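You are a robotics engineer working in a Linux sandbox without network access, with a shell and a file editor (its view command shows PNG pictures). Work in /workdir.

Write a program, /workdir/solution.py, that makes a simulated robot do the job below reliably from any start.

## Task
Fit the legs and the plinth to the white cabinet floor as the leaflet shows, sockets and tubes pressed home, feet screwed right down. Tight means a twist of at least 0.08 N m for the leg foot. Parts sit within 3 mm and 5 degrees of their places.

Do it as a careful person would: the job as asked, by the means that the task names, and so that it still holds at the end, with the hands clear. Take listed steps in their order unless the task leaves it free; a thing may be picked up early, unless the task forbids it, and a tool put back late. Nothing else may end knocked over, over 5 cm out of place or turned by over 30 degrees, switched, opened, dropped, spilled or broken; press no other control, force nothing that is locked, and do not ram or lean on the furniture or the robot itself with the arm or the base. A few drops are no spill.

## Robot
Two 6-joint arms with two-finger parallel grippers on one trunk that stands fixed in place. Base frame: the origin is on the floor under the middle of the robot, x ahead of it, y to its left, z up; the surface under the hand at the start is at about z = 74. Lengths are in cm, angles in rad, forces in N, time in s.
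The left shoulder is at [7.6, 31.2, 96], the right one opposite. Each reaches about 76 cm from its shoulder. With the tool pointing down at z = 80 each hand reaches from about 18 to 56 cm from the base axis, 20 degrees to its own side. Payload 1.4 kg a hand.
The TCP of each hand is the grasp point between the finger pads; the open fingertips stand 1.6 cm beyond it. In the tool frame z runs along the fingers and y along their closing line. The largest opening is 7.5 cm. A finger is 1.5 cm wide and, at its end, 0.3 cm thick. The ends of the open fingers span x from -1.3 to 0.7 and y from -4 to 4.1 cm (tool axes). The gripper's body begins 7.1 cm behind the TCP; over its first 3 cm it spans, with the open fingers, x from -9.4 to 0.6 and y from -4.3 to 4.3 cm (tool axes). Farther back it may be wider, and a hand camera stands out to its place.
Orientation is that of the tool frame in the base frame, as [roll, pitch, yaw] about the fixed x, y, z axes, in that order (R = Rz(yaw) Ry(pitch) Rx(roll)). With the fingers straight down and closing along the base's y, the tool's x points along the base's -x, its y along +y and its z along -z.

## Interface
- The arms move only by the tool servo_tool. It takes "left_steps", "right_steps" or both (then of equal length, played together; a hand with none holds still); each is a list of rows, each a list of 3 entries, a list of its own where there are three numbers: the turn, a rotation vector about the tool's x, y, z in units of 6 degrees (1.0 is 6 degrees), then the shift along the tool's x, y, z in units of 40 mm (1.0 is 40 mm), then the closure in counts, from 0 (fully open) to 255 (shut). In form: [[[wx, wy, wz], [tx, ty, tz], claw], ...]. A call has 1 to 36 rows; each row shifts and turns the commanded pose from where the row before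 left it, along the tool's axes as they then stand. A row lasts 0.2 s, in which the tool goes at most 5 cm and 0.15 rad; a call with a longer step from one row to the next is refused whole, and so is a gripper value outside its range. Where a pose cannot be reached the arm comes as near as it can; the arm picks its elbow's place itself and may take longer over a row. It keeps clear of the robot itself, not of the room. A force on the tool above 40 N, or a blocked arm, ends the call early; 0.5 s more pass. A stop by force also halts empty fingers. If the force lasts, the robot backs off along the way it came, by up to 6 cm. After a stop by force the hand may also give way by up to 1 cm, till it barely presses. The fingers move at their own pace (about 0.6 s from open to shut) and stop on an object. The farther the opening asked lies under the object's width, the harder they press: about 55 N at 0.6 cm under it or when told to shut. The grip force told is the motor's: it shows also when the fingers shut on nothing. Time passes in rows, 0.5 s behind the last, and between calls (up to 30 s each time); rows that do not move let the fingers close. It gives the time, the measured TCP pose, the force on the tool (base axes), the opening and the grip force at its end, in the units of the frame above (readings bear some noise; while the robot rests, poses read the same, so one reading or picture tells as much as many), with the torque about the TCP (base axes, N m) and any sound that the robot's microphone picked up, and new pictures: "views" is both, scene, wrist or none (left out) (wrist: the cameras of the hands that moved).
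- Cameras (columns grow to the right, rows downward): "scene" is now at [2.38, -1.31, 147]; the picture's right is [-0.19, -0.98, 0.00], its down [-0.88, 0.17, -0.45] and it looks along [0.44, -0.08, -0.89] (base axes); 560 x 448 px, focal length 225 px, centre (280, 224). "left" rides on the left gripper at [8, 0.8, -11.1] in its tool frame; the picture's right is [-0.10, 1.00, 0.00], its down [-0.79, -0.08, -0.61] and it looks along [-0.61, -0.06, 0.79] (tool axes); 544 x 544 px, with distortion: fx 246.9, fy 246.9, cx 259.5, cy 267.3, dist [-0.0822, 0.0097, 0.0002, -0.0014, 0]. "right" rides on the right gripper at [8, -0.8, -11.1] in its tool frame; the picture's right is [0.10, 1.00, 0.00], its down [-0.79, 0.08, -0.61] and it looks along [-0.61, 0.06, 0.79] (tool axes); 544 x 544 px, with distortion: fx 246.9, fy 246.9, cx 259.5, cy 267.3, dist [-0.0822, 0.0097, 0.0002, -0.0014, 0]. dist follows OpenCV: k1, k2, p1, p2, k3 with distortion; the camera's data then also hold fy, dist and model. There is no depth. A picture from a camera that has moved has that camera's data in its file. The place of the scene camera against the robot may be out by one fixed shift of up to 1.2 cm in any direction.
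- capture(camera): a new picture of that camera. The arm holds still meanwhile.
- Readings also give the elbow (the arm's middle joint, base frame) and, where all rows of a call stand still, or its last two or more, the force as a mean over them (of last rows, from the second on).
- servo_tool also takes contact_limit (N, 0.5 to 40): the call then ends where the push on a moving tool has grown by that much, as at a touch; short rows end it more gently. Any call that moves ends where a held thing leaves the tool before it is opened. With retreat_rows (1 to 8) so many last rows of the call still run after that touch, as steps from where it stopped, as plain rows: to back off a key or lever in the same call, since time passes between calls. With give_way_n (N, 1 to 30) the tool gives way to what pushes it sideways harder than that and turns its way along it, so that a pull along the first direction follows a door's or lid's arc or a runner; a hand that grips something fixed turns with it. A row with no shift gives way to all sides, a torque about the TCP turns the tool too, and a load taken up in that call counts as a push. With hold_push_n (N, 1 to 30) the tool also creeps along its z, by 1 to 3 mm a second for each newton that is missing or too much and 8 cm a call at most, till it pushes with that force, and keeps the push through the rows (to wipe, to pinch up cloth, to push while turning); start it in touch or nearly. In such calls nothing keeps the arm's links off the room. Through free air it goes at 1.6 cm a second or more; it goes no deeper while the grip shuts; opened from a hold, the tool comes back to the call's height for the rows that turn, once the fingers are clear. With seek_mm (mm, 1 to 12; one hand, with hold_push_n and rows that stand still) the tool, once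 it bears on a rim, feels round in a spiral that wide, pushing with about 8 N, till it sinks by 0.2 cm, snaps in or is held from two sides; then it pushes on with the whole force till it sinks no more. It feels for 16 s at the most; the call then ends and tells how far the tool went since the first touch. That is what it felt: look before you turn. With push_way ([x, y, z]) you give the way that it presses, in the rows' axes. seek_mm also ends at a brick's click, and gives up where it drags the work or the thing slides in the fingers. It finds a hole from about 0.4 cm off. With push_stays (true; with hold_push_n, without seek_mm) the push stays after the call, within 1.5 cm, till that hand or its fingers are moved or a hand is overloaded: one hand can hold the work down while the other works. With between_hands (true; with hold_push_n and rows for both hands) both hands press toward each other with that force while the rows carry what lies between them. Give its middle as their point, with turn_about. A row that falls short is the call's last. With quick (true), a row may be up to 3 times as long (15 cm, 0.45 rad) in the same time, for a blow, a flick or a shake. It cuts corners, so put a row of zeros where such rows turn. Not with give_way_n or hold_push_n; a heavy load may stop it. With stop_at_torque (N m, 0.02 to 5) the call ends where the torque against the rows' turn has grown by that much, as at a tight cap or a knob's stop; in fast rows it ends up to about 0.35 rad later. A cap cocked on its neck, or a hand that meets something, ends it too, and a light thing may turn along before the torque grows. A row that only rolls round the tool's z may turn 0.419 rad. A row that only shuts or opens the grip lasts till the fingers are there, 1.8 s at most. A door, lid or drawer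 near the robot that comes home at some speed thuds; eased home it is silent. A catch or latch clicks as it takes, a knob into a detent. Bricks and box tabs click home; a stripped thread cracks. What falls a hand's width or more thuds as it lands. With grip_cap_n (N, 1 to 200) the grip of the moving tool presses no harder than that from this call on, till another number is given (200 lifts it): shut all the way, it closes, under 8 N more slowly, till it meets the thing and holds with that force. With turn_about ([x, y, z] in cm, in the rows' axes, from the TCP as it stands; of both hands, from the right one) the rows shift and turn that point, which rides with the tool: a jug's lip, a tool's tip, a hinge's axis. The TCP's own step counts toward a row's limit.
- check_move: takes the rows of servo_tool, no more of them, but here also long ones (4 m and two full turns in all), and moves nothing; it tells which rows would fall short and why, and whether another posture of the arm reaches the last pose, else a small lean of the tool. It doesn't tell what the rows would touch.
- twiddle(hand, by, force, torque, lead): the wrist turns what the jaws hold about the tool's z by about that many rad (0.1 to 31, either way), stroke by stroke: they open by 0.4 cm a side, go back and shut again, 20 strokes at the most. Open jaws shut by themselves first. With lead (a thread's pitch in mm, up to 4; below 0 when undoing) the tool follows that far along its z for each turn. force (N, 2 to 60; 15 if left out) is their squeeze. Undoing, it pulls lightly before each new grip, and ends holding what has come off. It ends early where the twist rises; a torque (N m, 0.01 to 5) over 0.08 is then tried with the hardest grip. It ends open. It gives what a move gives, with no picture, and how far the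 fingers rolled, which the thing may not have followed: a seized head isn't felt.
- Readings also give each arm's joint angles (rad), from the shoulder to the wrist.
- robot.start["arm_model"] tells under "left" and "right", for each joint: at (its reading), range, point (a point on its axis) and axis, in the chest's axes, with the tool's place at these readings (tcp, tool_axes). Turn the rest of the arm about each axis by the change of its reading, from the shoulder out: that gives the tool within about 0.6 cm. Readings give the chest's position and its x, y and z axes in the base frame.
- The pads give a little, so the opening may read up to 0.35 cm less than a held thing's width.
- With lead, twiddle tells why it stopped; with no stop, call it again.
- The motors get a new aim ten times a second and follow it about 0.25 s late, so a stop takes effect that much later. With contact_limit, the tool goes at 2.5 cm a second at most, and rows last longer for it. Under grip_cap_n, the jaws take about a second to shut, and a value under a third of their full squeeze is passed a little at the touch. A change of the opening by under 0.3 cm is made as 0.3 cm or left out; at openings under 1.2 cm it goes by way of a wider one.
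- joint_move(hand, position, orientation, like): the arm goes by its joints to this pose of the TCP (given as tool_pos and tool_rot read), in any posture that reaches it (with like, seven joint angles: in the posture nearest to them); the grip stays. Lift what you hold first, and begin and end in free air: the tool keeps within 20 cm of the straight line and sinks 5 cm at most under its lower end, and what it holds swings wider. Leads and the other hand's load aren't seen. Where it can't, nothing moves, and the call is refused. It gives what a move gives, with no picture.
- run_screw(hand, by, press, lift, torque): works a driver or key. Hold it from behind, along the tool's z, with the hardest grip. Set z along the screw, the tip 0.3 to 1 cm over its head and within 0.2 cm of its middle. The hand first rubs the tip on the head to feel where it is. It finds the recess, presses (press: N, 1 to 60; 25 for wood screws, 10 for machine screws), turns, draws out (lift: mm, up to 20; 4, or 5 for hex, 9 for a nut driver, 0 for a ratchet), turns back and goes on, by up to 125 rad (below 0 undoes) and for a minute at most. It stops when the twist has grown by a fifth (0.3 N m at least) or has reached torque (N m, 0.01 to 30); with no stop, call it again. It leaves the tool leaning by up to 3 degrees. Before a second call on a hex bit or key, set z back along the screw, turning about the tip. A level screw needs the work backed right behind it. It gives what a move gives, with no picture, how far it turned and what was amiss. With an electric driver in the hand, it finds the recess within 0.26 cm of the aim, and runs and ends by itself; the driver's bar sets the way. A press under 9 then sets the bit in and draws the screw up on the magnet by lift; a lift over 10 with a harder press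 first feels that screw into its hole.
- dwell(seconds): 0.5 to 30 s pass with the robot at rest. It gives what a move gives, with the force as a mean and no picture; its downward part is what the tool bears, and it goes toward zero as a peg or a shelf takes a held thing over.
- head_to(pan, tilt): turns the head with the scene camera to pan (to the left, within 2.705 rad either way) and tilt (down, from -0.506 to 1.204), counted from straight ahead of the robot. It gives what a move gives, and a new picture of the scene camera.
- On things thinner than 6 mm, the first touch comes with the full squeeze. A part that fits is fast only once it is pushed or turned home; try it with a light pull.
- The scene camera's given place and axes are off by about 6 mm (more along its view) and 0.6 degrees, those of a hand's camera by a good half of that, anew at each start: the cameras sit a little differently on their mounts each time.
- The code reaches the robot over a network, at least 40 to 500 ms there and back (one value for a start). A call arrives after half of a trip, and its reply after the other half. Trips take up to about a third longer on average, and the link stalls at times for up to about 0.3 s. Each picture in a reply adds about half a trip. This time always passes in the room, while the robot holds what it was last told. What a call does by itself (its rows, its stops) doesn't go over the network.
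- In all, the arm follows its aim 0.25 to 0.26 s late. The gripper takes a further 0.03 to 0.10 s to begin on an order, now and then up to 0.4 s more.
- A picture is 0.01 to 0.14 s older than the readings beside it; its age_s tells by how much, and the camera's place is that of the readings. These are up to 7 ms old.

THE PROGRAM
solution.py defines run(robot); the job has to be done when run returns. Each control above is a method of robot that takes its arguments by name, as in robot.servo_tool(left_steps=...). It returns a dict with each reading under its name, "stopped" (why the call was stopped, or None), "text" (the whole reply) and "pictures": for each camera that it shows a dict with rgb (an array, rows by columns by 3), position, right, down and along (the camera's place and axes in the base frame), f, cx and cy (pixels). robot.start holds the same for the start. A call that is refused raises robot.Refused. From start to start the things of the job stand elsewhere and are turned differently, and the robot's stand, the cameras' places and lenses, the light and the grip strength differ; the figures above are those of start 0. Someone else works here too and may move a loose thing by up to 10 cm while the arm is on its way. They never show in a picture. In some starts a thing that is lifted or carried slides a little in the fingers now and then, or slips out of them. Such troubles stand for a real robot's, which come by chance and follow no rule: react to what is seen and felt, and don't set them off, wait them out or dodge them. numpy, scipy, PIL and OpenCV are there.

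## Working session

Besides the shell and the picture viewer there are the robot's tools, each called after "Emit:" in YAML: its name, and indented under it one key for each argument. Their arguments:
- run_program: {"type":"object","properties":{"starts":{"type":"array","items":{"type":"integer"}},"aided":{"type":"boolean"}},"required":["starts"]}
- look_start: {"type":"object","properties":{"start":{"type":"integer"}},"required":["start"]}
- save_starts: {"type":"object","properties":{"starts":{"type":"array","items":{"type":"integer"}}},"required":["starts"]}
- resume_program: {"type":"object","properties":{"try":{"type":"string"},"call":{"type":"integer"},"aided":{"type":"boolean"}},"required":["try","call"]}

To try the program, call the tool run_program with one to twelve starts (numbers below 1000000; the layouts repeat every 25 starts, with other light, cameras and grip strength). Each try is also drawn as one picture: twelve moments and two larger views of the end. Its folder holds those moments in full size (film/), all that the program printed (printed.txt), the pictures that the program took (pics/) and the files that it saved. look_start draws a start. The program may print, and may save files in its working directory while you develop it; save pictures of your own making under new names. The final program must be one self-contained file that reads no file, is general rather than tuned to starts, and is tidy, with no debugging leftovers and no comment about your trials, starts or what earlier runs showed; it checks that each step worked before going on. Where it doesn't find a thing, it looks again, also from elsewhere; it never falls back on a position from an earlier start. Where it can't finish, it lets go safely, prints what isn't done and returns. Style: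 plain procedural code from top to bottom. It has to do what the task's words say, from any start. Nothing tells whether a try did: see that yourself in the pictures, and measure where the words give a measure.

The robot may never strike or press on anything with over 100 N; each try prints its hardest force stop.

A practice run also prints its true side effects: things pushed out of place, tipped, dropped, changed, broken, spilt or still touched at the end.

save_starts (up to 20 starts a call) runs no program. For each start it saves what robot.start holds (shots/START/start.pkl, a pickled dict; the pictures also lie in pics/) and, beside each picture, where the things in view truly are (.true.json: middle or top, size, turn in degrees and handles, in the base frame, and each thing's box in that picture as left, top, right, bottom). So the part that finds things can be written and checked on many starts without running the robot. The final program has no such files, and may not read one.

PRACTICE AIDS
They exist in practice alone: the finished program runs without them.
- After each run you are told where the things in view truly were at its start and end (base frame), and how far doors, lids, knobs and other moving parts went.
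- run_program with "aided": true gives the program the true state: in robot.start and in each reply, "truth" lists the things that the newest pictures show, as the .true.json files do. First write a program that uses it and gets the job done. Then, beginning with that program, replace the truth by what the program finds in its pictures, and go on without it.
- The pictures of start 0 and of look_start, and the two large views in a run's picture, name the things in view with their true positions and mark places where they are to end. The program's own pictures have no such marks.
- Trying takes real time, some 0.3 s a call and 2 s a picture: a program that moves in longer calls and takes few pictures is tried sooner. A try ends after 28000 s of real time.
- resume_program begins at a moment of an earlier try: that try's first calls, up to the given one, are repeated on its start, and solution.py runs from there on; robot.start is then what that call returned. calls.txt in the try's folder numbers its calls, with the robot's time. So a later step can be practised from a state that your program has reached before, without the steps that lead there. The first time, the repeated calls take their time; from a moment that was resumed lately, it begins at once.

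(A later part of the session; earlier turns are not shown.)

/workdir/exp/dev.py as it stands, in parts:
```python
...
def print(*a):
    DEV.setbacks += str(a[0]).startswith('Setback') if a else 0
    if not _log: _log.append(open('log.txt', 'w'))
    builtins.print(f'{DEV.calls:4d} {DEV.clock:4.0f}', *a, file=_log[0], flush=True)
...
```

View /workdir/v/a.png

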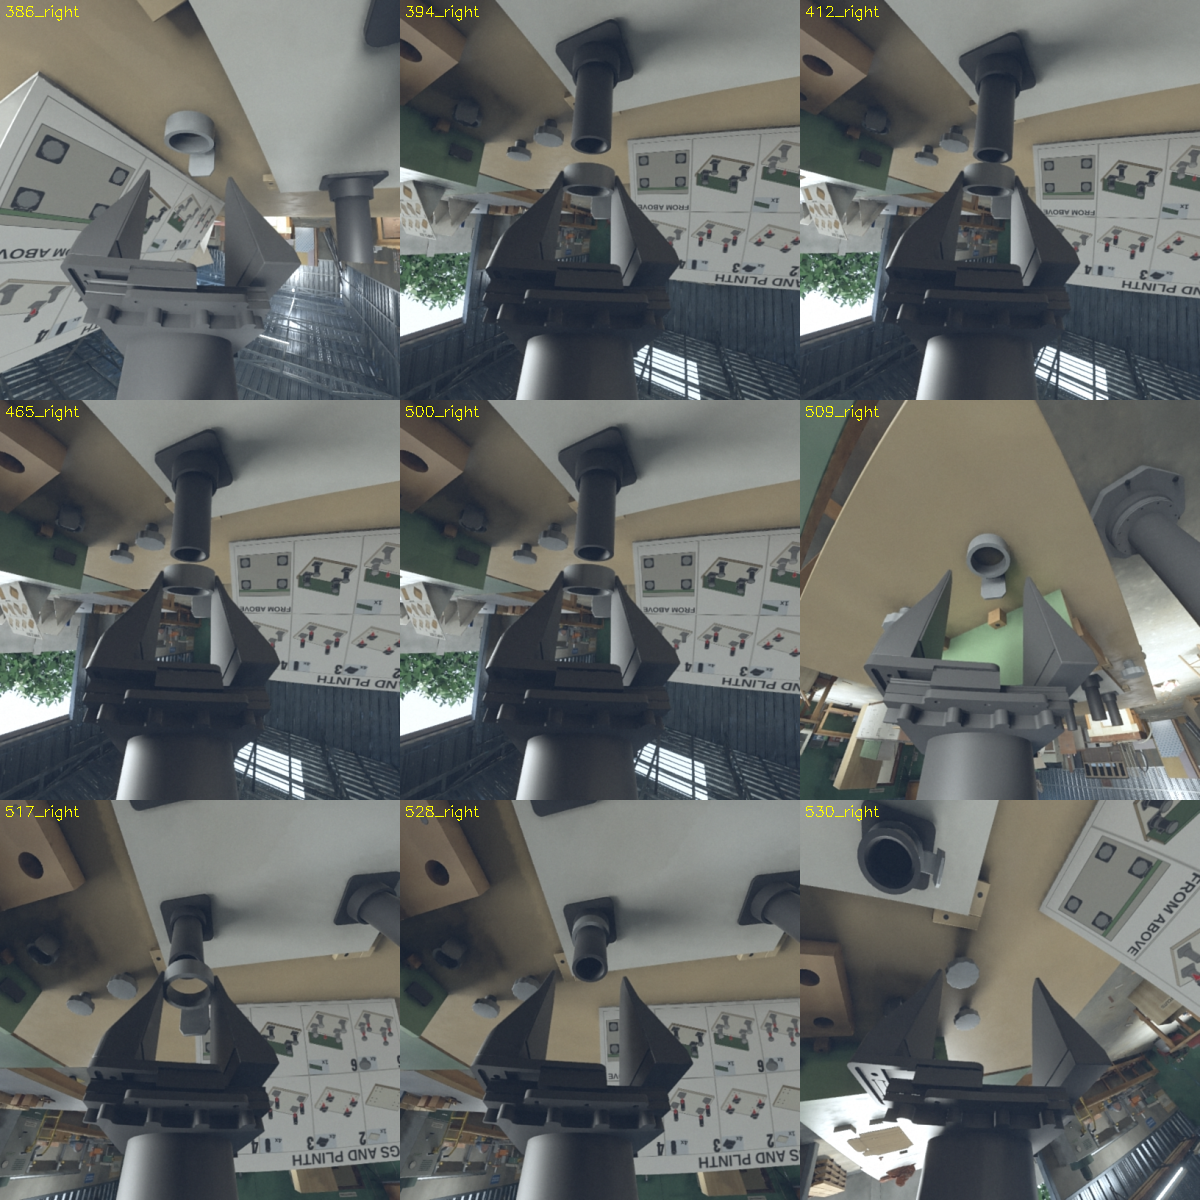

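```bash
cd /workdir && grep -h -o "passed its limit at [0-9]* N" runs/*/log.txt runs/*/printed.txt | sort | uniq -c | sort -k6 -n | tr '\n' ';'; echo; grep -l "passed its limit" runs/*/log.txt runs/*/printed.txt | tr '\n' ' '; echo; grep -n "def stop_note" -A10 exp/dev.py; grep -n "def trace" -A10 exp/dev.py; for f in $(grep -l "passed its limit" runs/0[34]*/log.txt runs/02[6-9]*/log.txt); do echo == $f; grep -B3 -A1 -m2 "passed its limit" $f | cut -c1-210; done
```

```text
     14 passed its limit at 40 N;      6 passed its limit at 42 N;      1 passed its limit at 44 N;      2 passed its limit at 46 N;      1 passed its limit at 47 N;      1 passed its limit at 48 N;      1 passed its limit at 50 N;      1 passed its limit at 51 N;      1 passed its limit at 56 N;      1 passed its limit at 152 N;
runs/020_start3/log.txt runs/022_start3/log.txt runs/024_start11/log.txt runs/024_start3/log.txt runs/029_start4/log.txt runs/032_start19/log.txt runs/032_start23/log.txt runs/032_start8/log.txt runs/033_start20/log.txt runs/033_start9/log.txt runs/042_start108/log.txt runs/037_start104/printed.txt runs/037_start109/printed.txt runs/047_start139/printed.txt 
113:def stop_note(reply, count):
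114-    print('    STOP', count, ' '.join(l for l in reply['text'].split('\n') if 'stopped' in l or 'reach' in l).replace('; the commanded pose is now the measured one', '').replace('approached as far as the arm can', '')[:130])
115-_run = run
116-def run(robot):
117-    try: _run(robot)
118-    except Exception: print(__import__('traceback').format_exc()[-1500:])
99:def trace(arm, rows):
100-    if not _tr: _tr.append(open('trace.pk', 'wb'))
101-    r = arm.reply
102-    pickle.dump(dict(call=DEV.calls, t=DEV.clock, hand=arm.name, commands=np.array([q for _, _, q in rows]), claw=arm.claw, motor=arm.motor, q=arm.q, effort=arm.effort, lag=arm.lag, tool=tool_pose(arm), opening=arm.opening, text=r['text'], force=r[arm.name + '_force'], moment=r[arm.name + '_moment'], grip=r[arm.name + '_grip_force'], truth=r.get('truth'), by=[f.name for f in __import__('traceback').extract_stack()[-7:-2]]), _tr[0]); _tr[0].flush()
103-def plinth_note(plinth, pose):
104-    print('    bear', spot(pose), mmdeg(step_to(pose, plinth.pose)), [a.opening for a in job.arms], [a.reply[a.name + '_force'][1] for a in job.arms])
105-def route_note(arm, goal, detour, best, opening):
106-    if len(detour) > 2:
107-        th = job.things + job.bench; s = ''
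108-        if best[1] is not None:
109-            g = arm_gaps(arm, best[1], opening, th, bool(arm.load)); p = spot(tool_pose(arm, best[1]))
== runs/032_start19/log.txt
 428 1133   in hand v91 cal 0 0.87 1 still 0.78 [-0.2 -0.2 0.6 | 0.0 0.0 -0.0] <-7.5 -3.9 2.4 y98 t11/1> slid 0.87 [-0.5 -0.5 0.2 | -0.4 0.3 -0.0] <-7.6 -4.0 2.0 y98 t11/0>
 428 1133 Setback with leg tube 4: the leg tube does not go onto its seat
 431 1143   in hand v92 cal 0 0.00 0 still 0.54 [-0.4 -0.2 0.3 | 0.0 0.0 -0.0] <-1.0 -0.9 10.6 y-64 t77/90> slid 0.59 [-0.4 -0.1 0.9 | 0.2 -0.5 0.1] <-1.0 -0.9 10.9 y-64 t77/90>
 435 1152     STOP 3 stopped in row 1 (left hand): the force on the tool passed its limit at 40 N (the readings are from after the stop)
 436 1153 Setback with leg tube 4: a move was stopped in row 1 (left hand): the force on the tool passed its limit at 40 N (the readings are from after the stop); the commanded pose is now the measured one
 438 1158 take leg tube [-9. 44.  3.] left slant 53 moves 1 cost 11
== runs/032_start23/log.txt
 321  910   in hand v56 cal 0 0.85 2 still 0.47 [-0.1 -0.2 0.3 | 0.0 0.0 -0.0] <-10.8 -6.0 3.1 y-171 t16/1> slid 0.61 [-4.5 -2.7 2.1 | -1.5 2.7 0.5] <-13.2 -7.4 4.9 y-171 t16/2>
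 321  910 Setback with leg tube 4: the leg tube does not go onto its seat
 324  921   in hand v57 cal 0 0.98 0 still 0.43 [0.1 0.0 -0.1 | -0.0 -0.0 -0.0] <-4.3 -1.0 15.3 y-49 t72/90> slid 0.43 [0.3 0.0 -0.2 | -0.0 0.0 -0.0] <-4.1 -1.0 15.2 y-49 t72/90>
 328  931     STOP 3 stopped in row 2 (left hand): the force on the tool passed its limit at 40 N (the readings are from after the stop)
 329  932 Setback with leg tube 4: a move was stopped in row 2 (left hand): the force on the tool passed its limit at 40 N (the readings are from after the stop); the commanded pose is now the measured one
 331  938 take leg tube [-2. 50.  3.] left slant 49 moves 1 cost 11
== runs/032_start8/log.txt
 531 1622     v100 shut [2.3 0.4 -0.2 | 4.73 8.8 end [0.4 0.4 -2.5 | -0.2 -0.4 2.1] 4.68 0.39 50 z 8.45 0.75 <-0.3 0.8 -0.5 y83 t0/0>
 532 1624 take leg foot [-12. -38.   2.] right slant 47 moves 2 cost 99
 534 1633   close v101 0.73 cover 0.15 cal 0 0.00 0 [-0.4 -0.6 0.0 | -1.4 -0.8 0.4] <-0.4 0.7 0.2 y-25 t58/56>
 536 1639     STOP 13 stopped in row 12 (right hand): the force on the tool passed its limit at 46 N (the readings are from after the stop)
 537 1640 Setback with leg foot 4: a move was stopped in row 12 (right hand): the force on the tool passed its limit at 46 N (the readings are from after the stop); the commanded pose is now the measured one
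 539 1645 take leg foot [-12. -38.   2.] right slant 36 moves 2 cost 99
== runs/033_start20/log.txt
 138  418     20N [-0.6 5.9 15.2 | -0.2 0.2 0.1]  30.9 4.64
 139  420     25N [-1.6 6.8 11.4 | -0.1 0.4 0.1]  33.3 4.64
 140  422     29N [-2.1 6.8 10.9 | -0.3 0.2 0.1]  37.0 4.64
 141  423     STOP 3 stopped in row 3 (left hand): the force on the tool passed its limit at 40 N (the readings are from after the stop)
 142  424     stopped
== runs/033_start9/log.txt
 232  640     7N [1.1 -0.1 32.1 | 1.0 -0.8 -0.4]  22.6 3.87
 235  645   SET plinth clip 0 fast True v53 0.62 [-0.9 -0.0 3.8 | 0.3 -0.4 2.2] <0.5 0.0 -0.0 y-88 t0/0>
 238  650   tips slant 0 mouth 0.0
 248  676     STOP 4 stopped in row 4 (right hand): the force on the tool passed its limit at 42 N (the readings are from after the stop)
 249  677 Setback with plinth clip 1: a move was stopped in row 4 (right hand): the force on the tool passed its limit at 42 N (the readings are from after the stop); the commanded pose is now the measured one
 254  684   tips slant -15 mouth 0.0
== runs/042_start108/log.txt
 646 1839   close v128 0.65 cover 0.82 cal 0 0.83 1 [1.0 -0.9 -0.0 | 0.0 0.0 0.8] <-6.8 0.1 -0.0 y180 t0/0>
 648 1843     short [2.7 4.7 32.7 | -0.7 -1.3 0.0]
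 649 1844     short [2.1 4.7 27.8 | -0.6 -1.0 0.1]
 650 1846     STOP 2 stopped in row 2 (right hand): the force on the tool passed its limit at 42 N (the readings are from after the stop)
 651 1846 Setback with plinth board 1: a move was stopped in row 2 (right hand): the force on the tool passed its limit at 42 N (the readings are from after the stop); the commanded pose is now the measured one
 653 1850 take plinth board [ -0. -42.   5.] right slant 20 moves 1 cost 7
== runs/029_start4/log.txt
 103  282     6N [2.5 -3.4 17.8 | -0.7 -0.7 0.3]  27.0 4.66
 104  283     14N [-0.8 -4.9 13.8 | -0.2 0.7 0.5]  33.0 4.66
 105  285     20N [-1.0 -5.7 13.5 | -0.2 0.6 0.2]  37.2 4.65
 106  286     STOP 3 stopped in row 3 (right hand): the force on the tool passed its limit at 42 N (the readings are from after the stop)
 107  286     stopped
```

```bash
cd /workdir && grep -n "CLIP" -B1 -A6 src/d_parts.py | sed -n 1,90p; grep -h -A1 " 7N " runs/042*/log.txt runs/034*/log.txt | grep -v "^--" | cut -c1-150 | head -70
```

```text
145-    grasps=grasp_table((pinches([4.2, 5.6, 7.0], 0.25), 3.2, 0, True), (pinches([1.6], 0.25), 3.2, 0, False)))
146:CLIP = make_kind(
147-    "plinth clip", [rod(2.05, 0, 1.6, 1.65), box((1.9, 3.05), (-0.9, 0.9), (0, 0.4)),
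148-                    box((3.05, 3.35), (-1.3, 1.3), (0, 3.4))],
149-    count=2, weight=0.1, home=4.0, entry=6.6, symmetry=1,
150-    lies=[(0, 0), (90, 0), (90, 76), (90, -76), (161, 0)], rests=1,
151-    grasps=grasp_table((pinches([1.25], 0), 4.1, 0, True),
152-                       (shift(3.2 * X) @ turn(Z, 90 * DEG) @ pinches([2.7], 0, sides=2), 0.3, 3, False)))
--
160-    count=1, weight=3.0, home=1.8, entry=2.65, symmetry=1, lies=[(0, 0)], rests=0, grasps=grasp_table(*edge_grips()))
161:SMALL_PARTS = [SOCKET, TUBE, CLIP, FOOT]
162-END_FOR_END = shift(TUBE.height * Z) @ turn(X, np.pi)
163-
164-FLOOR = make_kind("cabinet floor", [box((-13, 13), (-15, 15), (0, FLOOR_TOP))], gap=2)
165-FLOOR_FACE = make_kind("floor's upper face", [box((-13, 13), (-15, 15), (FLOOR_TOP, FLOOR_TOP))], gap=0.8)
166-STOPS = make_kind("floor's stops", [box((9 * x, 15 * x), (11 * y, 17 * y), (0, 1.2))
167-                                    for x in (-1, 1) for y in (-1, 1)], gap=2)
 288  707     7N [0.3 -0.4 1.4 | 0.1 -0.1 -0.1]  7.3 3.97
 291  712   SET plinth clip 0 fast True v55 0.77 [-0.3 -0.1 -0.6 | -0.7 0.0 2.0] <0.5 1.0 -0.0 y-90 t0/0>
 316  764     7N [0.9 0.4 1.3 | 0.0 -0.3 0.1]  6.6 3.86
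 319  769   SET plinth clip 1 fast True v58 0.73 [0.1 0.1 -1.0 | -1.3 0.7 4.4] <0.5 0.0 -0.0 y-89 t0/0>
 402 1003     7N [-0.1 -0.2 -0.0 | 0.3 0.0 -0.2]  3.6 3.87
 405 1008   SET plinth clip 0 fast True v72 0.78 [-0.8 0.1 0.0 | 0.4 -0.1 -1.1] <0.5 0.0 -0.0 y-91 t0/0>
 426 1052     7N [-0.3 0.6 0.8 | 0.2 -0.2 0.0]  4.0 3.98
 429 1058   SET plinth clip 1 fast True v75 0.81 [-0.6 0.1 -0.2 | 0.2 -0.1 -2.1] <0.5 -1.0 -0.0 y-91 t0/0>
 250  638     7N [0.7 0.7 1.1 | 0.1 -0.0 -0.1]  6.3 3.86
 253  644   SET plinth clip 0 fast True v52 0.82 [-0.7 0.3 0.3 | -0.7 0.0 1.2] <0.5 0.0 -0.0 y-90 t0/0>
 269  681     7N [-0.8 1.3 -0.2 | -0.7 -0.1 -0.5]  9.0 3.98
 272  687   SET plinth clip 1 fast True v55 0.74 [-0.1 -0.4 0.8 | 0.5 0.0 0.8] <0.5 0.0 -0.0 y-89 t0/0>
 247  652     7N [1.8 -0.0 0.7 | -0.1 -0.1 0.1]  4.7 4.01
 250  658   SET plinth clip 0 fast True v52 0.78 [-0.2 -0.7 0.4 | 0.3 0.1 1.7] <0.5 1.0 -0.0 y-91 t0/0>
 282  738     7N [0.3 -0.2 1.3 | -0.0 0.0 -0.1]  6.1 3.88
 285  744   SET plinth clip 1 fast True v57 0.65 [-0.4 -0.3 0.9 | 0.4 0.1 0.2] <1.5 1.0 -0.0 y-89 t0/0>
 227  591     7N [1.0 -0.2 31.6 | 0.3 -0.7 -0.1]  10.9 3.88
 230  596   SET plinth clip 0 fast True v47 0.74 [-0.7 -0.2 -0.5 | -0.1 0.1 -0.4] <1.5 0.0 -0.0 y-92 t0/0>
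 265  673     7N [-0.0 -0.1 -0.1 | -0.1 0.4 -0.2]  4.4 3.88
 268  678   SET plinth clip 1 fast True v52 0.89 [-0.6 -0.6 0.2 | 0.3 0.1 -0.1] <1.5 0.0 -0.0 y-91 t0/0>
 302  817     7N [0.8 0.6 -0.7 | 0.2 -0.2 -0.1]  9.2 3.89
 305  822   SET plinth clip 0 fast True v66 0.83 [-0.7 -0.6 -0.0 | -0.3 0.4 6.3] <1.5 1.0 -0.0 y-90 t0/0>
 330  888     7N [0.7 1.0 1.2 | 0.2 -0.1 0.1]  4.7 3.99
 333  894   SET plinth clip 1 fast True v71 0.77 [-0.3 -0.2 -0.9 | -0.6 -0.0 2.8] <0.5 0.0 -0.0 y-90 t0/0>
 274  692     7N [0.1 1.0 0.5 | 0.1 -0.0 0.2]  5.2 3.88
 277  698   SET plinth clip 0 fast True v61 0.82 [-0.6 -0.1 -0.4 | -0.5 -0.2 1.5] <0.5 0.0 -0.0 y-89 t0/0>
 304  760     7N [0.3 1.1 1.9 | 0.2 -0.0 0.0]  6.3 3.97
 307  766   SET plinth clip 1 fast True v66 0.80 [-0.3 -0.2 -0.6 | -0.5 0.0 2.2] <0.5 0.0 -0.0 y-89 t0/0>
 676 1771     7N [0.7 -1.2 2.2 | 0.1 0.1 -0.1]  5.4 4.0
 679 1777   SET plinth clip 0 fast True v150 0.80 [-0.5 -0.1 -0.6 | 0.5 0.0 -1.8] <1.5 0.0 -0.0 y-91 t0/0>
 617 1361     7N [-0.1 1.3 0.9 | 0.0 -0.1 0.2]  5.0 3.99
 620 1366   SET plinth clip 0 fast True v90 0.82 [-0.3 0.0 -0.9 | 0.3 0.1 -2.1] <1.5 0.0 -0.0 y-92 t0/0>
 655 1441     7N [-1.0 0.6 1.3 | 0.2 0.0 0.1]  8.2 3.97
 658 1447   SET plinth clip 1 fast True v94 0.74 [0.3 -0.1 0.2 | 0.0 0.3 -1.4] <0.5 0.0 -0.0 y-91 t0/0>
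 394 1052     7N [1.0 -0.1 1.1 | -0.0 -0.1 -0.1]  5.3 3.95
 397 1058   SET plinth clip 0 fast True v68 0.78 [-0.3 -0.2 -0.3 | -0.5 -0.1 2.1] <0.5 0.0 -0.0 y-90 t0/0>
 414 1103     7N [1.1 0.8 1.4 | 0.2 -0.4 -0.1]  6.9 3.88
 417 1110   SET plinth clip 1 fast True v71 0.75 [0.2 0.1 -1.2 | -1.2 0.8 4.9] <0.5 0.0 -0.0 y-89 t0/0>
 297  868     7N [1.5 1.0 -0.1 | 0.2 -0.0 0.1]  4.0 3.98
 300  874   SET plinth clip 0 fast True v61 0.86 [-0.9 -0.4 0.9 | 0.4 -0.2 -0.1] <0.5 0.0 -0.0 y-90 t0/0>
 318  918     7N [1.3 -0.1 1.2 | -0.0 -0.0 -0.2]  4.3 3.98
 321  924   SET plinth clip 1 fast True v64 0.74 [-0.2 -0.4 -0.2 | -0.4 0.2 2.3] <0.5 0.0 -0.0 y-90 t0/0>
 244  595     7N [0.2 -0.4 0.3 | -0.2 -0.3 0.2]  5.8 3.86
 247  601   SET plinth clip 0 fast True v50 0.79 [-0.0 -0.4 -0.3 | 0.3 0.3 -0.6] <-0.5 0.0 -0.0 y-91 t0/0>
 277  680     7N [-0.2 0.2 0.9 | 0.1 -0.2 0.0]  6.0 3.88
 280  685   SET plinth clip 1 fast True v55 0.87 [-0.8 0.1 0.3 | -0.2 -0.1 -0.8] <0.5 -1.0 -0.0 y-89 t0/0>
 233  718     7N [-0.9 0.4 1.4 | -0.1 0.2 0.0]  4.1 3.96
 236  725   SET plinth clip 0 fast True v50 0.79 [-0.2 0.0 -0.9 | -0.6 0.1 2.9] <1.5 -1.0 -0.0 y-90 t0/0>
 276  852     7N [0.3 -0.4 2.1 | 0.1 0.1 -0.0]  4.7 3.96
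 279  859   SET plinth clip 1 fast True v59 0.76 [-0.5 0.2 -0.1 | 0.4 0.1 -2.3] <1.5 -1.0 -0.0 y-91 t0/0>
 399  982     7N [-0.0 0.9 0.1 | 0.0 -0.1 0.1]  5.0 3.87
 402  987   SET plinth clip 0 fast True v70 0.72 [-1.0 0.2 0.1 | 0.4 0.3 -1.5] <1.5 -1.0 -0.0 y-91 t0/0>
 426 1038     7N [0.2 0.6 0.7 | -0.4 -0.5 0.1]  4.7 3.96
 429 1043   SET plinth clip 1 fast True v73 0.77 [-0.3 -0.4 -0.7 | 0.3 0.4 -2.3] <1.5 0.0 -0.0 y-92 t0/0>
 259  683     7N [0.5 0.7 -1.0 | 0.1 -0.3 0.1]  5.3 3.99
 262  689   SET plinth clip 0 fast True v51 0.73 [-1.0 0.1 0.2 | -0.0 0.2 0.7] <0.5 0.0 -0.0 y-90 t0/0>
 299  793     7N [0.5 -0.3 33.6 | -0.4 -0.8 0.0]  22.4 3.99
 302  799   SET plinth clip 1 fast True v56 0.63 [-0.3 -0.3 -1.6 | 0.3 1.1 -0.4] <0.5 1.0 -0.0 y-97 t0/0>
 315  930     7N [-0.2 -0.2 1.6 | 0.1 -0.0 -0.2]  7.9 3.89
 318  936   SET plinth clip 0 fast True v65 0.70 [-0.2 0.2 -0.6 | -0.8 0.6 5.1] <0.5 0.0 -0.0 y-90 t0/0>
 381 1117     7N [1.3 1.3 1.8 | -0.1 -0.2 0.1]  7.4 4.0
 384 1124   SET plinth clip 1 fast True v81 0.69 [0.2 0.0 -0.2 | -0.5 0.0 3.3] <0.5 0.0 -0.0 y-89 t0/0>
 292  734     7N [1.4 1.0 -0.6 | -0.3 0.0 0.5]  9.6 4.0
 295  739   SET plinth clip 0 fast True v58 0.80 [-0.6 -0.2 -0.3 | 0.5 0.1 -1.8] <1.5 0.0 -0.0 y-90 t0/0>
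 332  815     7N [-0.4 1.6 2.3 | 0.4 0.0 0.1]  6.2 3.87
 335  821   SET plinth clip 1 fast True v62 0.73 [0.2 -0.2 -0.6 | -0.7 0.6 5.3] <0.5 0.0 -0.0 y-89 t0/0>
 323  840     7N [1.0 0.2 0.5 | -0.2 -0.0 -0.3]  5.2 3.99
 326  846   SET plinth clip 0 fast True v68 0.76 [0.5 0.2 -1.0 | -0.2 0.4 -0.2] <-0.5 0.0 -0.0 y-90 t0/0>
 355  906     7N [1.2 0.5 1.5 | -0.1 -0.1 -0.1]  6.0 3.99
 358  912   SET plinth clip 1 fast True v72 0.75 [0.6 -0.2 -0.1 | -0.5 0.1 2.0] <-0.5 0.0 -0.0 y-90 t0/0>
```

```bash
cd /workdir && cat > solution.py <<'EOF'
def run(robot):
    print({k: v for k, v in robot.start.items() if k.startswith("right") or k in ("clock", "stopped", "heard")})
    for _ in range(3):
        r = robot.servo_tool(right_steps=[[[0, 0, 0], [0, 0, 0], 255]], views="wrist")
        print(r["clock"], r["right_tool_pos"], r["right_force"], r["stopped"])
EOF
```

```text
(no output)
```

Emit:
resume_program:
  try: "047_start139"
  call: 472
  aided: true

```text
start 139: the program ran to its end; ended at 1105 s after 3 calls; force stops 0; side effects: unit clip0 is still touched; picture: runs/048_start139/film.png
truly, at the start (base frame, cm): plinth clip middle [67.8, -16.4, 75.7], turned -8.0 degrees; plinth clip middle [55.4, -46.7, 75.7], turned 28.0 degrees; plinth board middle [49.0, -55.6, 78.9], turned -180.0 degrees; leg socket middle [33.3, 10.6, 75.6], turned 25.0 degrees; leg tube middle [53.0, 8.0, 75.6], turned -180.0 degrees; leg foot middle [63.3, -36.7, 75.7], turned 1.0 degrees; leg socket middle [39.7, 24.7, 75.6], turned 112.0 degrees; leg tube middle [57.6, 16.3, 78.2], turned -94.0 degrees; leg socket middle [42.7, 6.5, 75.6], turned -170.0 degrees; leg tube middle [64.6, 10.6, 75.6], turned -174.0 degrees; leg foot middle [31.4, -24.6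, 75.7], turned 48.0 degrees; leg socket middle [51.8, 24.6, 75.6], turned 33.0 degrees; leg tube middle [64.0, 22.1, 75.6], turned -71.0 degrees; leg foot middle [66.5, -46.8, 75.7], turned -14.0 degrees; cabinet floor middle [49.5, -14.0, 74.9], turned -90.0 degrees
truly, at the end (base frame, cm): plinth clip middle [55.2, -24.5, 79.7], turned -91.0 degrees; plinth clip middle [55.4, -46.7, 75.7], turned 28.0 degrees; plinth board middle [49.0, -55.6, 78.9], turned -180.0 degrees; leg socket middle [54.6, -24.5, 76.5], turned 0.0 degrees; leg tube middle [54.7, -3.5, 80.4], turned 143.0 degrees; leg foot middle [63.3, -36.7, 75.7], turned 1.0 degrees; leg socket middle [41.0, -24.5, 76.5], turned 90.0 degrees; leg tube middle [54.6, -24.5, 80.4], turned -89.0 degrees; leg foot middle [52.6, -66.0, 75.7], turned -92.0 degrees; leg socket middle [54.7, -3.5, 76.4], turned 180.0 degrees; leg tube middle [41.0, -24.5, 80.4], turned -114.0 degrees; leg foot middle [31.4, -24.6, 75.7], turned 48.0 degrees; leg socket middle [41.0, -3.5, 76.4], turned 0.0 degrees; leg tube middle [41.0, -3.5, 80.4], turned -83.0 degrees; leg foot middle [66.5, -46.8, 75.7], turned -14.0 degrees; cabinet floor middle [49.5, -14.0, 74.9], turned -90.0 degrees
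{'stopped': None, 'clock': 1102.8, 'right_tool_pos': [54.41, -23.99, 83.06], 'right_tool_rot': [-3.128, 0.241, 2.904], 'right_force': [1.4, 0.1, 21.5], 'right_moment': [0.24, 0.2, 0.0], 'right_gripper_width': 3.88, 'right_grip_force': 49.8, 'right_joint angles': [0.126, 0.904, 0.0, 1.1, 0.916, 1.669, 0.354], 'right_elbow': [28.6, -27.1, 112.3], "right joints allow a turn about the tool's z of": [1.745, -2.443]}
1103.6 [54.31, -23.99, 79.71] [1.3, 0.5, 10.7] None
1104.4 [54.31, -23.99, 79.71] [1.5, 0.3, 10.2] None
1105.2 [54.31, -23.99, 79.71] [1.2, 0.3, 9.2] None
```

```bash
cd /workdir && cp solution_047.py solution.py; cat src/i_look.py | sed -n 1,135p
```

```text
# ---------------------------------------------------------------- looking round

def aimed(arm, place, slant=0, sideways=0, roll=0):
    """A tool pose at a place; the fingers slant away from the shoulder (degrees)."""
    out = np.asarray(place) - spot(arm.shoulder)
    return (shift(place) @ turn(Z, np.arctan2(out[..., 1], out[..., 0])) @ turn(Y, -slant * DEG)
            @ turn(X, sideways * DEG) @ turn(Z, roll * DEG) @ DOWN)


def mask_arms(view):
    """Mark the pixels that the arms cover, but for the one that bears the camera."""
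    for arm in job.arms:
        if arm is not view.arm:
            points, radii = arm_balls(arm, arm.q[None], arm.opening, bool(arm.load))
            depths = apply(inv(view.pose), points[0])[:, 2]
            for pixel, radius, depth in zip(project(view, points[0]), radii, depths):
                if depth > 5:
                    cv2.circle(view.free, pixel.astype(int).tolist(), int((radius + 2) * view.lens[0, 0] / depth), 0, -1)
    return view


def scene_view():
    for arm in job.arms:
        park(arm)
    picture = job.robot.capture(camera="scene")["pictures"]["scene"]
    return chart(mask_arms(make_view(picture, job.base @ given_camera(picture))))


def find_work_frame():
    for arm in job.arms:
        follow(arm, swing_path(arm.q, rest_posture(arm)), rest=0)
    for pan, tilt in [(-0.1, 1.05), (0.3, 0.9), (-0.5, 0.9), (0, 1.2)]:
        job.robot.head_to(pan=pan, tilt=tilt)
        job.robot.dwell(seconds=0.5)
        picture = job.robot.capture(camera="scene")["pictures"]["scene"]
        floor = find_floor(make_view(picture, given_camera(picture)))
        if floor is not None:
            job.base = inv(floor)
            for arm in job.arms:
                arm.shoulder = job.base @ arm.root
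            return
    raise Setback("the cabinet floor is not in sight")


def calibrate_arm(arm):
    """Look at the floor's holes from several sides, to learn where the hand truly is."""
    side, views = arm.side, []
    for place, slant, sideways, roll in [
            ([-2, 4 * side, 22], 10, 0, 0), ([-4, 0, 16], 20, 15 * side, 60 * side),
            ([-4, 0, 16], 20, -15 * side, -60 * side), ([-4, 6 * side, 14], 40, 0, 0),
            ([0, 0, 26], 5, 0, 0), ([0, -4 * side, 20], 15, 0, 30), ([-2, 0, 18], 15, 0, -30)]:
        inward, more = unit((spot(arm.shoulder) - place) * [1, 1, 0]), np.arange(20)
        postures = posture(arm, aimed(arm, place + np.outer(more, inward), slant + 2 * more, sideways, roll))
        postures = postures[postures[:, 2] > STRETCHED + 0.15]
        if len(postures) and len(views) < 4:
            follow(arm, swing_path(arm.q, postures[0]), picture=True)
            view = hand_view(arm)
            if view.holes >= SURE_HOLES:
                views.append(chart(mask_arms(view)))
    follow(arm, swing_path(arm.q, raised(arm, arm.q, 22, 4)), rest=0)
    follow(arm, swing_path(arm.q, rest_posture(arm)), rest=0)
    if len(views) < 2:
        raise Setback(f"the {arm.name} hand's camera does not find the floor's holes")
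    return views


def outlooks(arm):
    """Postures, new ones each time and clear of all that is known, from which the hand's camera sees the table."""
    bearing, out, height, slant, roll = job.dice.uniform([-1.1, 24, 8, -20, -80], [1.1, 68, 25, 45, 80], (4000, 5)).T
    places = np.c_[spot(arm.shoulder)[:2] + np.c_[np.cos(bearing), np.sin(bearing)] * out[:, None], height]
    postures = posture(arm, aimed(arm, places, slant, 0, roll), 0.2)
    postures = postures[postures[:, 2] > STRETCHED]
    return postures[arm_gaps(arm, postures, 7.5, job.things + job.bench).min(0) > 3]


def sight_worth(view, pose, points, normals, near):
    """How well a camera at a pose sees small faces that should be seen from this near."""
    way = spot(pose) - points
    facing = np.sum(unit(way) * normals, 1)
    worth = np.clip((1.4 * facing - 0.4) * (near / norm(way, axis=1)) ** 2, 0, 0.6)
    return worth * (sample(view.free, project(view, points + 2 * np.array([X, -X, Y, -Y])[:, None], pose)).min(0) > 0.99)


def look_at(points, normals, near, views, most):
    """Add views from the hands till the points are seen well, each from two sides."""
    def seen(view, pose):
        stand_in = Record(**{**vars(view), "pose": pose})
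        return sight_worth(view, pose, points, normals, near) * in_sight(stand_in, points, small)

    small = [thing for thing in job.things if thing.kind is not PLINTH and thing.seat is None]
    need = np.maximum(1 - sum(seen(view, view.pose) for view in views), np.zeros(len(points)))
    options = [Record(arm=arm, q=q, pose=tool_pose(arm, q) @ arm.mount, checked=False)
               for arm in job.arms if not arm.load for q in outlooks(arm)]
    worth = np.array([sight_worth(option.arm.sample_view, option.pose, points, normals, near) for option in options])
    eyes, chosen = np.array([spot(option.pose) for option in options]), []
    while len(chosen) < most:
        gains = np.minimum(worth, need) @ need
        best = options[gains.argmax()]
        if gains.max() < 0.1 + 0.008 * len(points):
            break
        if best.checked:
            chosen.append(best)
            need = np.maximum(need - worth[gains.argmax()], 0)
            worth[norm(eyes - spot(best.pose), axis=1) < 7] = 0
        else:
            best.checked = True
            worth[gains.argmax()] = seen(best.arm.sample_view, best.pose)
    for option in sorted(chosen, key=lambda option: (option.arm.side, -option.arm.side * option.q[0])):
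        ready_fingers(option.arm, 7.5)
        travel(option.arm, tool_pose(option.arm, option.q), picture=True)
        views.append(chart(mask_arms(hand_view(option.arm))))


def table_in_reach():
    grid = MAP[::15, ::15][job.table_top[::15, ::15]] + 0.5 * Z
    in_reach = np.min([norm(grid - spot(arm.shoulder), axis=1) for arm in job.arms], 0) < 80
    return grid[in_reach & (grid[:, 0] < 32) & (abs(grid[:, 1]) < 58)]


def survey(views, centre=(0, 0, 0), radius=np.inf):
    """Find the loose parts round a place anew, with a closer look at what is in doubt."""
    def within(points):
        return norm((points - centre)[..., :2], axis=-1) < radius

    grid = table_in_reach()
    look_at(grid[within(grid)], Z, min(2 * radius, 32), views, 9)
    stale = [thing for kind in SMALL_PARTS for thing in loose(kind) if within(middle(thing))]
    job.things = [thing for thing in job.things if thing not in stale]
    kept = loose(TUBE)
    faces = [(place, Z) for place in find_parts(views, job.table_top & widened(within(MAP), 2), strict=True)]
    region = np.any([norm(MAP - place, axis=2) < 5 for place, _ in faces], 0)
    for tube in (tube for tube in loose(TUBE) if tube not in kept):
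        judge_mouth(tube, views)
        if tube.mouth < 1:
            ends = [(spot(tube.pose), -tube.pose[:3, 2]), (spot(tube.pose, TUBE.height * Z), tube.pose[:3, 2])]
```

```bash
cd /workdir; cat ed.py; sed -n 135,219p src/i_look.py; cat src/f_fit.py; sed -n 135,175p src/h_plan.py; cat pl.py | head -50
```

```text
def sub(f,a,b,n=1):
    f=path(f);s=open(f).read(); assert s.count(a)>=1,(f,a); open(f,'w').write(s.replace(a,b) if n==0 else s.replace(a,b,n))
def between(f,a,b,new):
    f=path(f);s=open(f).read(); i=s.index(a); j=s.index(b,i) if b else len(s); open(f,'w').write(s[:i]+new+s[j:])
def path(f):
    import glob
    return glob.glob(f'/workdir/src/{f}_*.py')[0] if len(f)==1 else f
            ends = [(spot(tube.pose), -tube.pose[:3, 2]), (spot(tube.pose, TUBE.height * Z), tube.pose[:3, 2])]
            faces.append(max(ends, key=lambda end: end[1] @ (Z - X)))
    if faces:
        print('  closer', np.array(faces)[:, 0].round().astype(int).tolist())  #D
        known, count = loose(TUBE), len(views)
        look_at(*np.swapaxes(faces, 0, 1), 18, views, 7)
        find_parts(views, region)
        for tube in loose(TUBE):
            judge_mouth(tube, views[count:] if tube in known else views)
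    survey_note()  #D


def missing(kind):
    return sum(thing.kind is kind for thing in job.things) < kind.count


def loose(kind):
    return [thing for thing in job.things if thing.kind is kind and thing.seat is None]


def note_plinth(views):
    """Note anew where the plinth stands, if these views show it."""
    known, job.things = job.things, []
    pose = find_plinth(views)
    job.things = known if pose is None else [make_thing(PLINTH, pose)]


def first_look():
    job.things, job.bench = [], []
    find_work_frame()
    views = [scene_view()]
    dump(views[0])  #D
    for arm in job.arms:
        views += calibrate_arm(arm)
        arm.sample_view = Record(**{key: vars(views[-1])[key] for key in ("free", "lens", "dist")})
    find_bench(views)
    note_plinth(views)
    look_at(table_in_reach(), Z, 32, views, 9)
    note_plinth(views)
    job.bench += [make_thing(RACK, plinth.pose) for plinth in job.things]
    survey(views)


def cover(view, thing):
    """How well a thing's silhouette is filled with a part's colours, from -1 to 1."""
    signs = part_signs(view, [thing])[silhouette(view, thing.kind.shape, thing.pose) > 0]
    return signs.sum() / (abs(signs).sum() + 10)


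def close_look(arm, thing):
    """Set a loose part's pose right from above, unless it is hidden. Tells whether all is about as it was planned."""
    view = chart(hand_view(arm))
    if thing.kind is not PLINTH and in_sight(view, apply(thing.pose, thing.kind.edges[:, :3]), [thing]).mean() < 0.25:
        print('  hidden')  #D
        return True
    tilts = 4 * (thing.kind is FOOT)
    pose, share = fit(view, thing.kind, thing.pose, spread([0.35, 0.35, 0.01], [tilts, tilts, 6]), [thing])
    change, thing.pose = step_to(thing.pose, pose), pose
    print(f'  close v{DEV.n - 1} {share:.2f} cover {cover(view, thing):.2f} cal {view.holes} {view.share:.2f} {view.chi:.0f}', mmdeg(change), versus(thing.kind, pose))  #D
    if share < (0.35 if thing.kind is PLINTH else np.interp(cover(view, thing), [-1, 0.3, 0.7, 0.9], [0.75, 0.35, 0.35, 0.25])):
        job.things.remove(thing)
        raise Setback(f"the {thing.kind.name} is not where it was")
    known = len(job.things)
    find_parts([view], norm(MAP - middle(thing), axis=2) < 9, strict=True)
    turned = thing.kind is TUBE and judge_mouth(thing, [view])
    return len(job.things) == known and not turned and norm(change[:3]) < 0.8 and norm(change[3:]) < 7 * DEG


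def look_in_hand(arm):
    """See how the load sits in the fingers: about as it was taken, slid down a little, or otherwise."""
    view, kind = hand_view(arm), arm.load.kind
    pose = view.tool @ arm.grip
    tool_axes, own_axes = (np.kron(np.eye(2), T[:3, :3].T) for T in (view.tool, pose))
    snug, slack = (np.r_[spread(shifts, turns) @ tool_axes, spread([0, 0, 0.02 * kind.height], [0, 0, spin]) @ own_axes]
                   for shifts, turns, spin in [([0.09, 0.06, 0.09], [0.7, 0.5, 0.7], 3), ([0.35, 0.06, 0.35], [2, 6, 2], 6)])
    fits = [fit(view, kind, shift(-sunk * Z) @ pose, steps, [arm.load]) for sunk, steps in [(0, snug), (0.5, 1.3 * snug), (0, slack)]]
    print(f'  in hand v{DEV.n - 1} cal {view.holes} {view.share:.2f} {view.chi:.0f}', *('%.2f' % f[1] for f in fits), *((mmdeg(step_to(pose, f[0])), versus(kind, f[0])) for f in [fits[np.argmax(np.array([f[1] for f in fits]) - [0, 0.06, 0.18])]]))  #D
    pose, share = fits[np.argmax(np.array([share for _, share in fits]) - [0, 0.06, 0.18])]
    if share > 0.3:
        arm.grip, arm.load.pose = inv(view.tool) @ pose, pose
        if pose[2, 2] > 0.9 and upside_down(arm.load, [view]):
            arm.grip = arm.grip @ END_FOR_END
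            raise Setback("the leg tube is upside down")


# ---------------------------------------------------------------- fitting shapes to pictures

def in_sight(view, points, ignore=()):
    """Which points lie in the picture, with neither the hand nor a known thing before them."""
    clear = sample(view.free, project(view, points)[None])[0] > 0.99
    eye = spot(view.pose)
    for thing in job.things + job.bench + [arm.load for arm in job.arms if arm.load]:
        if thing not in ignore and clear.any():
            into = inv(thing.pose)
            if norm(np.cross(unit(points - eye), middle(thing) - eye), axis=1).min() < thing.kind.size:
                clear &= ~blocked(thing.kind.shape, apply(into, points + 0.15 * unit(eye - points)), spot(into, eye))
    return clear


def darker(view, points, others):
    """How much darker (as a logarithm) points look than others; zero where they are hidden."""
    clear = in_sight(view, points) & in_sight(view, others)
    if clear.sum() < 3:
        return 0.0
    light = np.median(colours_at(view, project(view, np.array([points[clear], others[clear]]))).mean(2), 1)
    return np.log((light[1] + 1) / (light[0] + 1))


def contrast(change, level):
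    """How surely a change of colour per pixel is an edge, from 0 to 1."""
    power = np.mean(change ** 2, -1)
    return power / (power + (0.8 + 0.012 * level.mean(-1)) ** 2)


def edge_peaks(view, pixels, normals, reach):
    """Offsets and strengths of the picture's edges along each normal."""
    offsets = np.arange(-reach - 1, reach + 2)
    colours = colours_at(view, pixels[:, None] + offsets[:, None] * normals[:, None])
    along = normals[:, None, ::-1] * [1.2, -1.2]
    for sign in (-1, 1):
        colours += colours_at(view, pixels[:, None] + offsets[:, None] * normals[:, None] + sign * along)
    change = np.gradient(colours / 3, axis=1)
    size = norm(change, axis=2)
    before, here, after = size[:, :-2], size[:, 1:-1], size[:, 2:]
    fine = np.clip((after - before) / (2 * np.maximum(2 * here - before - after, 1e-6)), -0.5, 0.5)
    strength = contrast(change, colours / 3)[:, 1:-1] * (here >= before) * (here > after)
    return offsets[1:-1] + fine, strength


def spread(shifts, degrees):
    """The steps by which a pose may be off, along and about the work frame's axes."""
    sizes = np.r_[shifts, np.array(degrees) * DEG]
    return np.diag(sizes)[sizes > 0]


def seen_edges(view, kind, pose, ignore=()):
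    """Points, directions and weights (7) of a part's edges in a view; its contour counts most."""
    eye = spot(inv(pose), spot(view.pose))
    edges = outline(kind, eye)
    edges = edges[in_sight(view, apply(pose, edges[:, :3]), ignore)]
    points, ways = edges[:, :3], edges[:, 3:]
    across = np.cross(ways, unit(eye - points))
    inner = np.all([blocked(kind.shape, 3 * (points + side * unit(across)) - 2 * eye, eye) for side in (-0.03, 0.03)], 0)
    return np.c_[apply(pose, points), ways @ pose[:3, :3].T, kind.gap * norm(across, axis=1) * np.where(inner, 0.3, 1)]


def align(view, edges, pivot, spread, sharpness=0.7):
    """Move edges onto those of a picture. The rows of spread are the steps by which they may be off.

    Gives the amount of each step, the share of the edges that were found, and the amounts' information.
    """
    amounts, points, weights = np.zeros(len(spread)), edges[:, :3] - pivot, edges[:, 6]
    if weights.sum() < 2:
        return amounts, 0.0, np.eye(len(spread))
    for stage in range(3):
        pixels, rates = jacobian(lambda a: project(view, apply(nudged(shift(pivot), a @ spread), points)), amounts)
        along = project(view, apply(nudged(shift(pivot), amounts @ spread), points + 0.01 * edges[:, 3:6])) - pixels
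        normals = unit(along)[:, ::-1] * [1, -1]
        slope = np.einsum("na,nak->nk", normals, rates)
        reach = int(np.clip(2.5 * norm(slope, axis=1).max(), 4, 40)) if stage == 0 else 5
        offsets, strength = edge_peaks(view, pixels, normals, reach)
        blur = max(1.3, sharpness, reach / 10)
        steps = np.zeros((1, len(spread)))
        if stage == 0:
            field = cv2.GaussianBlur(strength, (0, 1), blur) * blur * 2.5
            trials = np.random.default_rng(0).normal(size=(1500, len(spread))) * np.linspace(0, 1.3, 1500)[:, None] ** 0.4
            columns = np.clip(np.rint(trials @ slope.T).astype(int) + reach, 0, 2 * reach)
            merit = np.minimum(field, 1)[np.arange(len(edges)), columns] @ weights - 0.1 * np.sum(trials ** 2, 1)
            steps = np.r_[steps, trials[np.argsort(-merit)[:6]]]
        for width in np.geomspace(blur, sharpness, 6):
            miss = offsets - (steps @ slope.T)[..., None]
            pull = strength * np.exp(-0.5 * (miss / width) ** 2)
            share = pull / (pull.sum(2, keepdims=True) + 0.15) * weights[:, None] * 2 / sharpness ** 2
            known = np.einsum("sn,na,nb->sab", share.sum(2), slope, slope) + np.eye(len(spread))
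            wanted = np.sum(share * offsets, 2) @ slope - amounts
            steps = np.linalg.solve(known, wanted[..., None])[..., 0]
        found = pull.max(2) @ weights
        best = np.argmax(found - 0.1 * np.sum((amounts + steps) ** 2, 1))
        amounts = amounts + steps[best]
    return amounts, found[best] / weights.sum(), known[best]


def fit(view, kind, pose, spread, ignore=()):
    """Fit a part to a picture; gives its pose and the share of its edges that were found."""
    sharpness = np.hypot(0.7, kind.rough * view.lens[0, 0] / norm(spot(pose) - spot(view.pose)))
    amounts, share, _ = align(view, seen_edges(view, kind, pose, ignore), spot(pose), spread, sharpness)
    return nudged(pose, amounts @ spread), share


TOUCH_COST = 60.0


def joint_strain(arm, T):
    """How near tool poses bring the joints to their ends; infinite where out of reach.

    Postures in which the present step has already gone wrong count as strained, too.
    """
    q = posture(arm, T) - arm.errors[:6]
    cost = 0.7 * np.sum(np.maximum(1 - np.minimum(q - LOWEST, HIGHEST - q) / 0.3, 0) ** 2, -1)
    cost += np.maximum(1 + (STRETCHED - q[..., 2]) / 0.25, 0) ** 2
    cost += sum(1.5 * np.exp(-np.sum((q - failed) ** 2, -1) / 0.2) for failed in arm.shunned)
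    return np.nan_to_num(cost, nan=np.inf)


def strain(arm, T, rise):
    """How awkward tool poses are that are come to from above."""
    return ((lean(T @ DOWN) / (45 * DEG)) ** 2 + (T[..., 2, 1] / 0.2) ** 2
            + joint_strain(arm, T) + joint_strain(arm, shift(rise * Z) @ T))


def crowding(arm, T, opening, things):
    """How near the open hand comes to things at and above these poses; infinite where it runs into one."""
    gaps = np.minimum(*(arm_gaps(arm, posture(arm, shift(lift * Z) @ T, -0.1), opening, things) for lift in (0, HOVER)))
    least = gaps.min(0)
    cost = 1.4 * np.sum(berths(things) * np.maximum(berths(things) - gaps, 0) ** 2, 0)
    return np.where(least > -job.leeway, cost + TOUCH_COST * (least < 0.08) * (1.1 - least), np.inf)


def with_crowding(costs, arm, T, opening, things):
    """The costs of tool poses, with their crowding added."""
    costs, open_to = costs.copy(), np.isfinite(costs)
    if open_to.any():
        costs[open_to] += crowding(arm, T[open_to], np.broadcast_to(opening, costs.shape)[open_to], things)
    return costs


def reach_costs(kind, places, rise):
    """The strain of every grasp at every place, by place, arm and grasp."""
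    costs = np.full((len(places), 2, len(kind.grasps.poses)), np.inf, np.float32)
    upward = np.einsum("pa,gab->pgb", places[:, 2, :3], kind.grasps.poses[:, :3, :3], optimize=True)
# offline test of place_plinth on all logged 'see' pairs
import sys
exec(open('off.py').read())
rng=np.random.default_rng(0);E=[]
for r in sys.argv[1:]:
    ns=[int(x) for x in re.findall(r'see v(\d+)',open(rundir(r)+'/log.txt').read())];out=''
    for n in ns:
        a=getview(r,n-1);b=getview(r,n);p=[t for t in job.things if t.kind is PLINTH][0]
        tr=near_truth('plinth board',middle(p))
        if tr is None or tr[2]>8: continue
        p.pose=shift((tr[0]-middle(p))*[0,1,1])@p.pose
        p.pose=nudged(p.pose,np.r_[0,0,0,-np.arcsin(p.pose[2,1]),0,0]);p.pose=nudged(p.pose,float(os.environ.get("S",1))*rng.uniform(-1,1,6)*[.2,.9,.7,3*DEG,1*DEG,0])
        pose,share=place_plinth(p,[a,b]);e=(spot(pose,PLINTH.middle)-tr[0])*10;E.append(np.r_[e,lean(pose)/DEG-tr[2],share])
        if abs(e).max()>2.5 or abs(E[-1][3])>1.5: out+=f' v{n} {e.round(1)} t{tr[2]}/{lean(pose)/DEG:.1f} s{share:.2f};'
    print(r,len(ns),out)
E=np.array(E);print(np.median(E,0),E.std(0),E[:,4].min())
```

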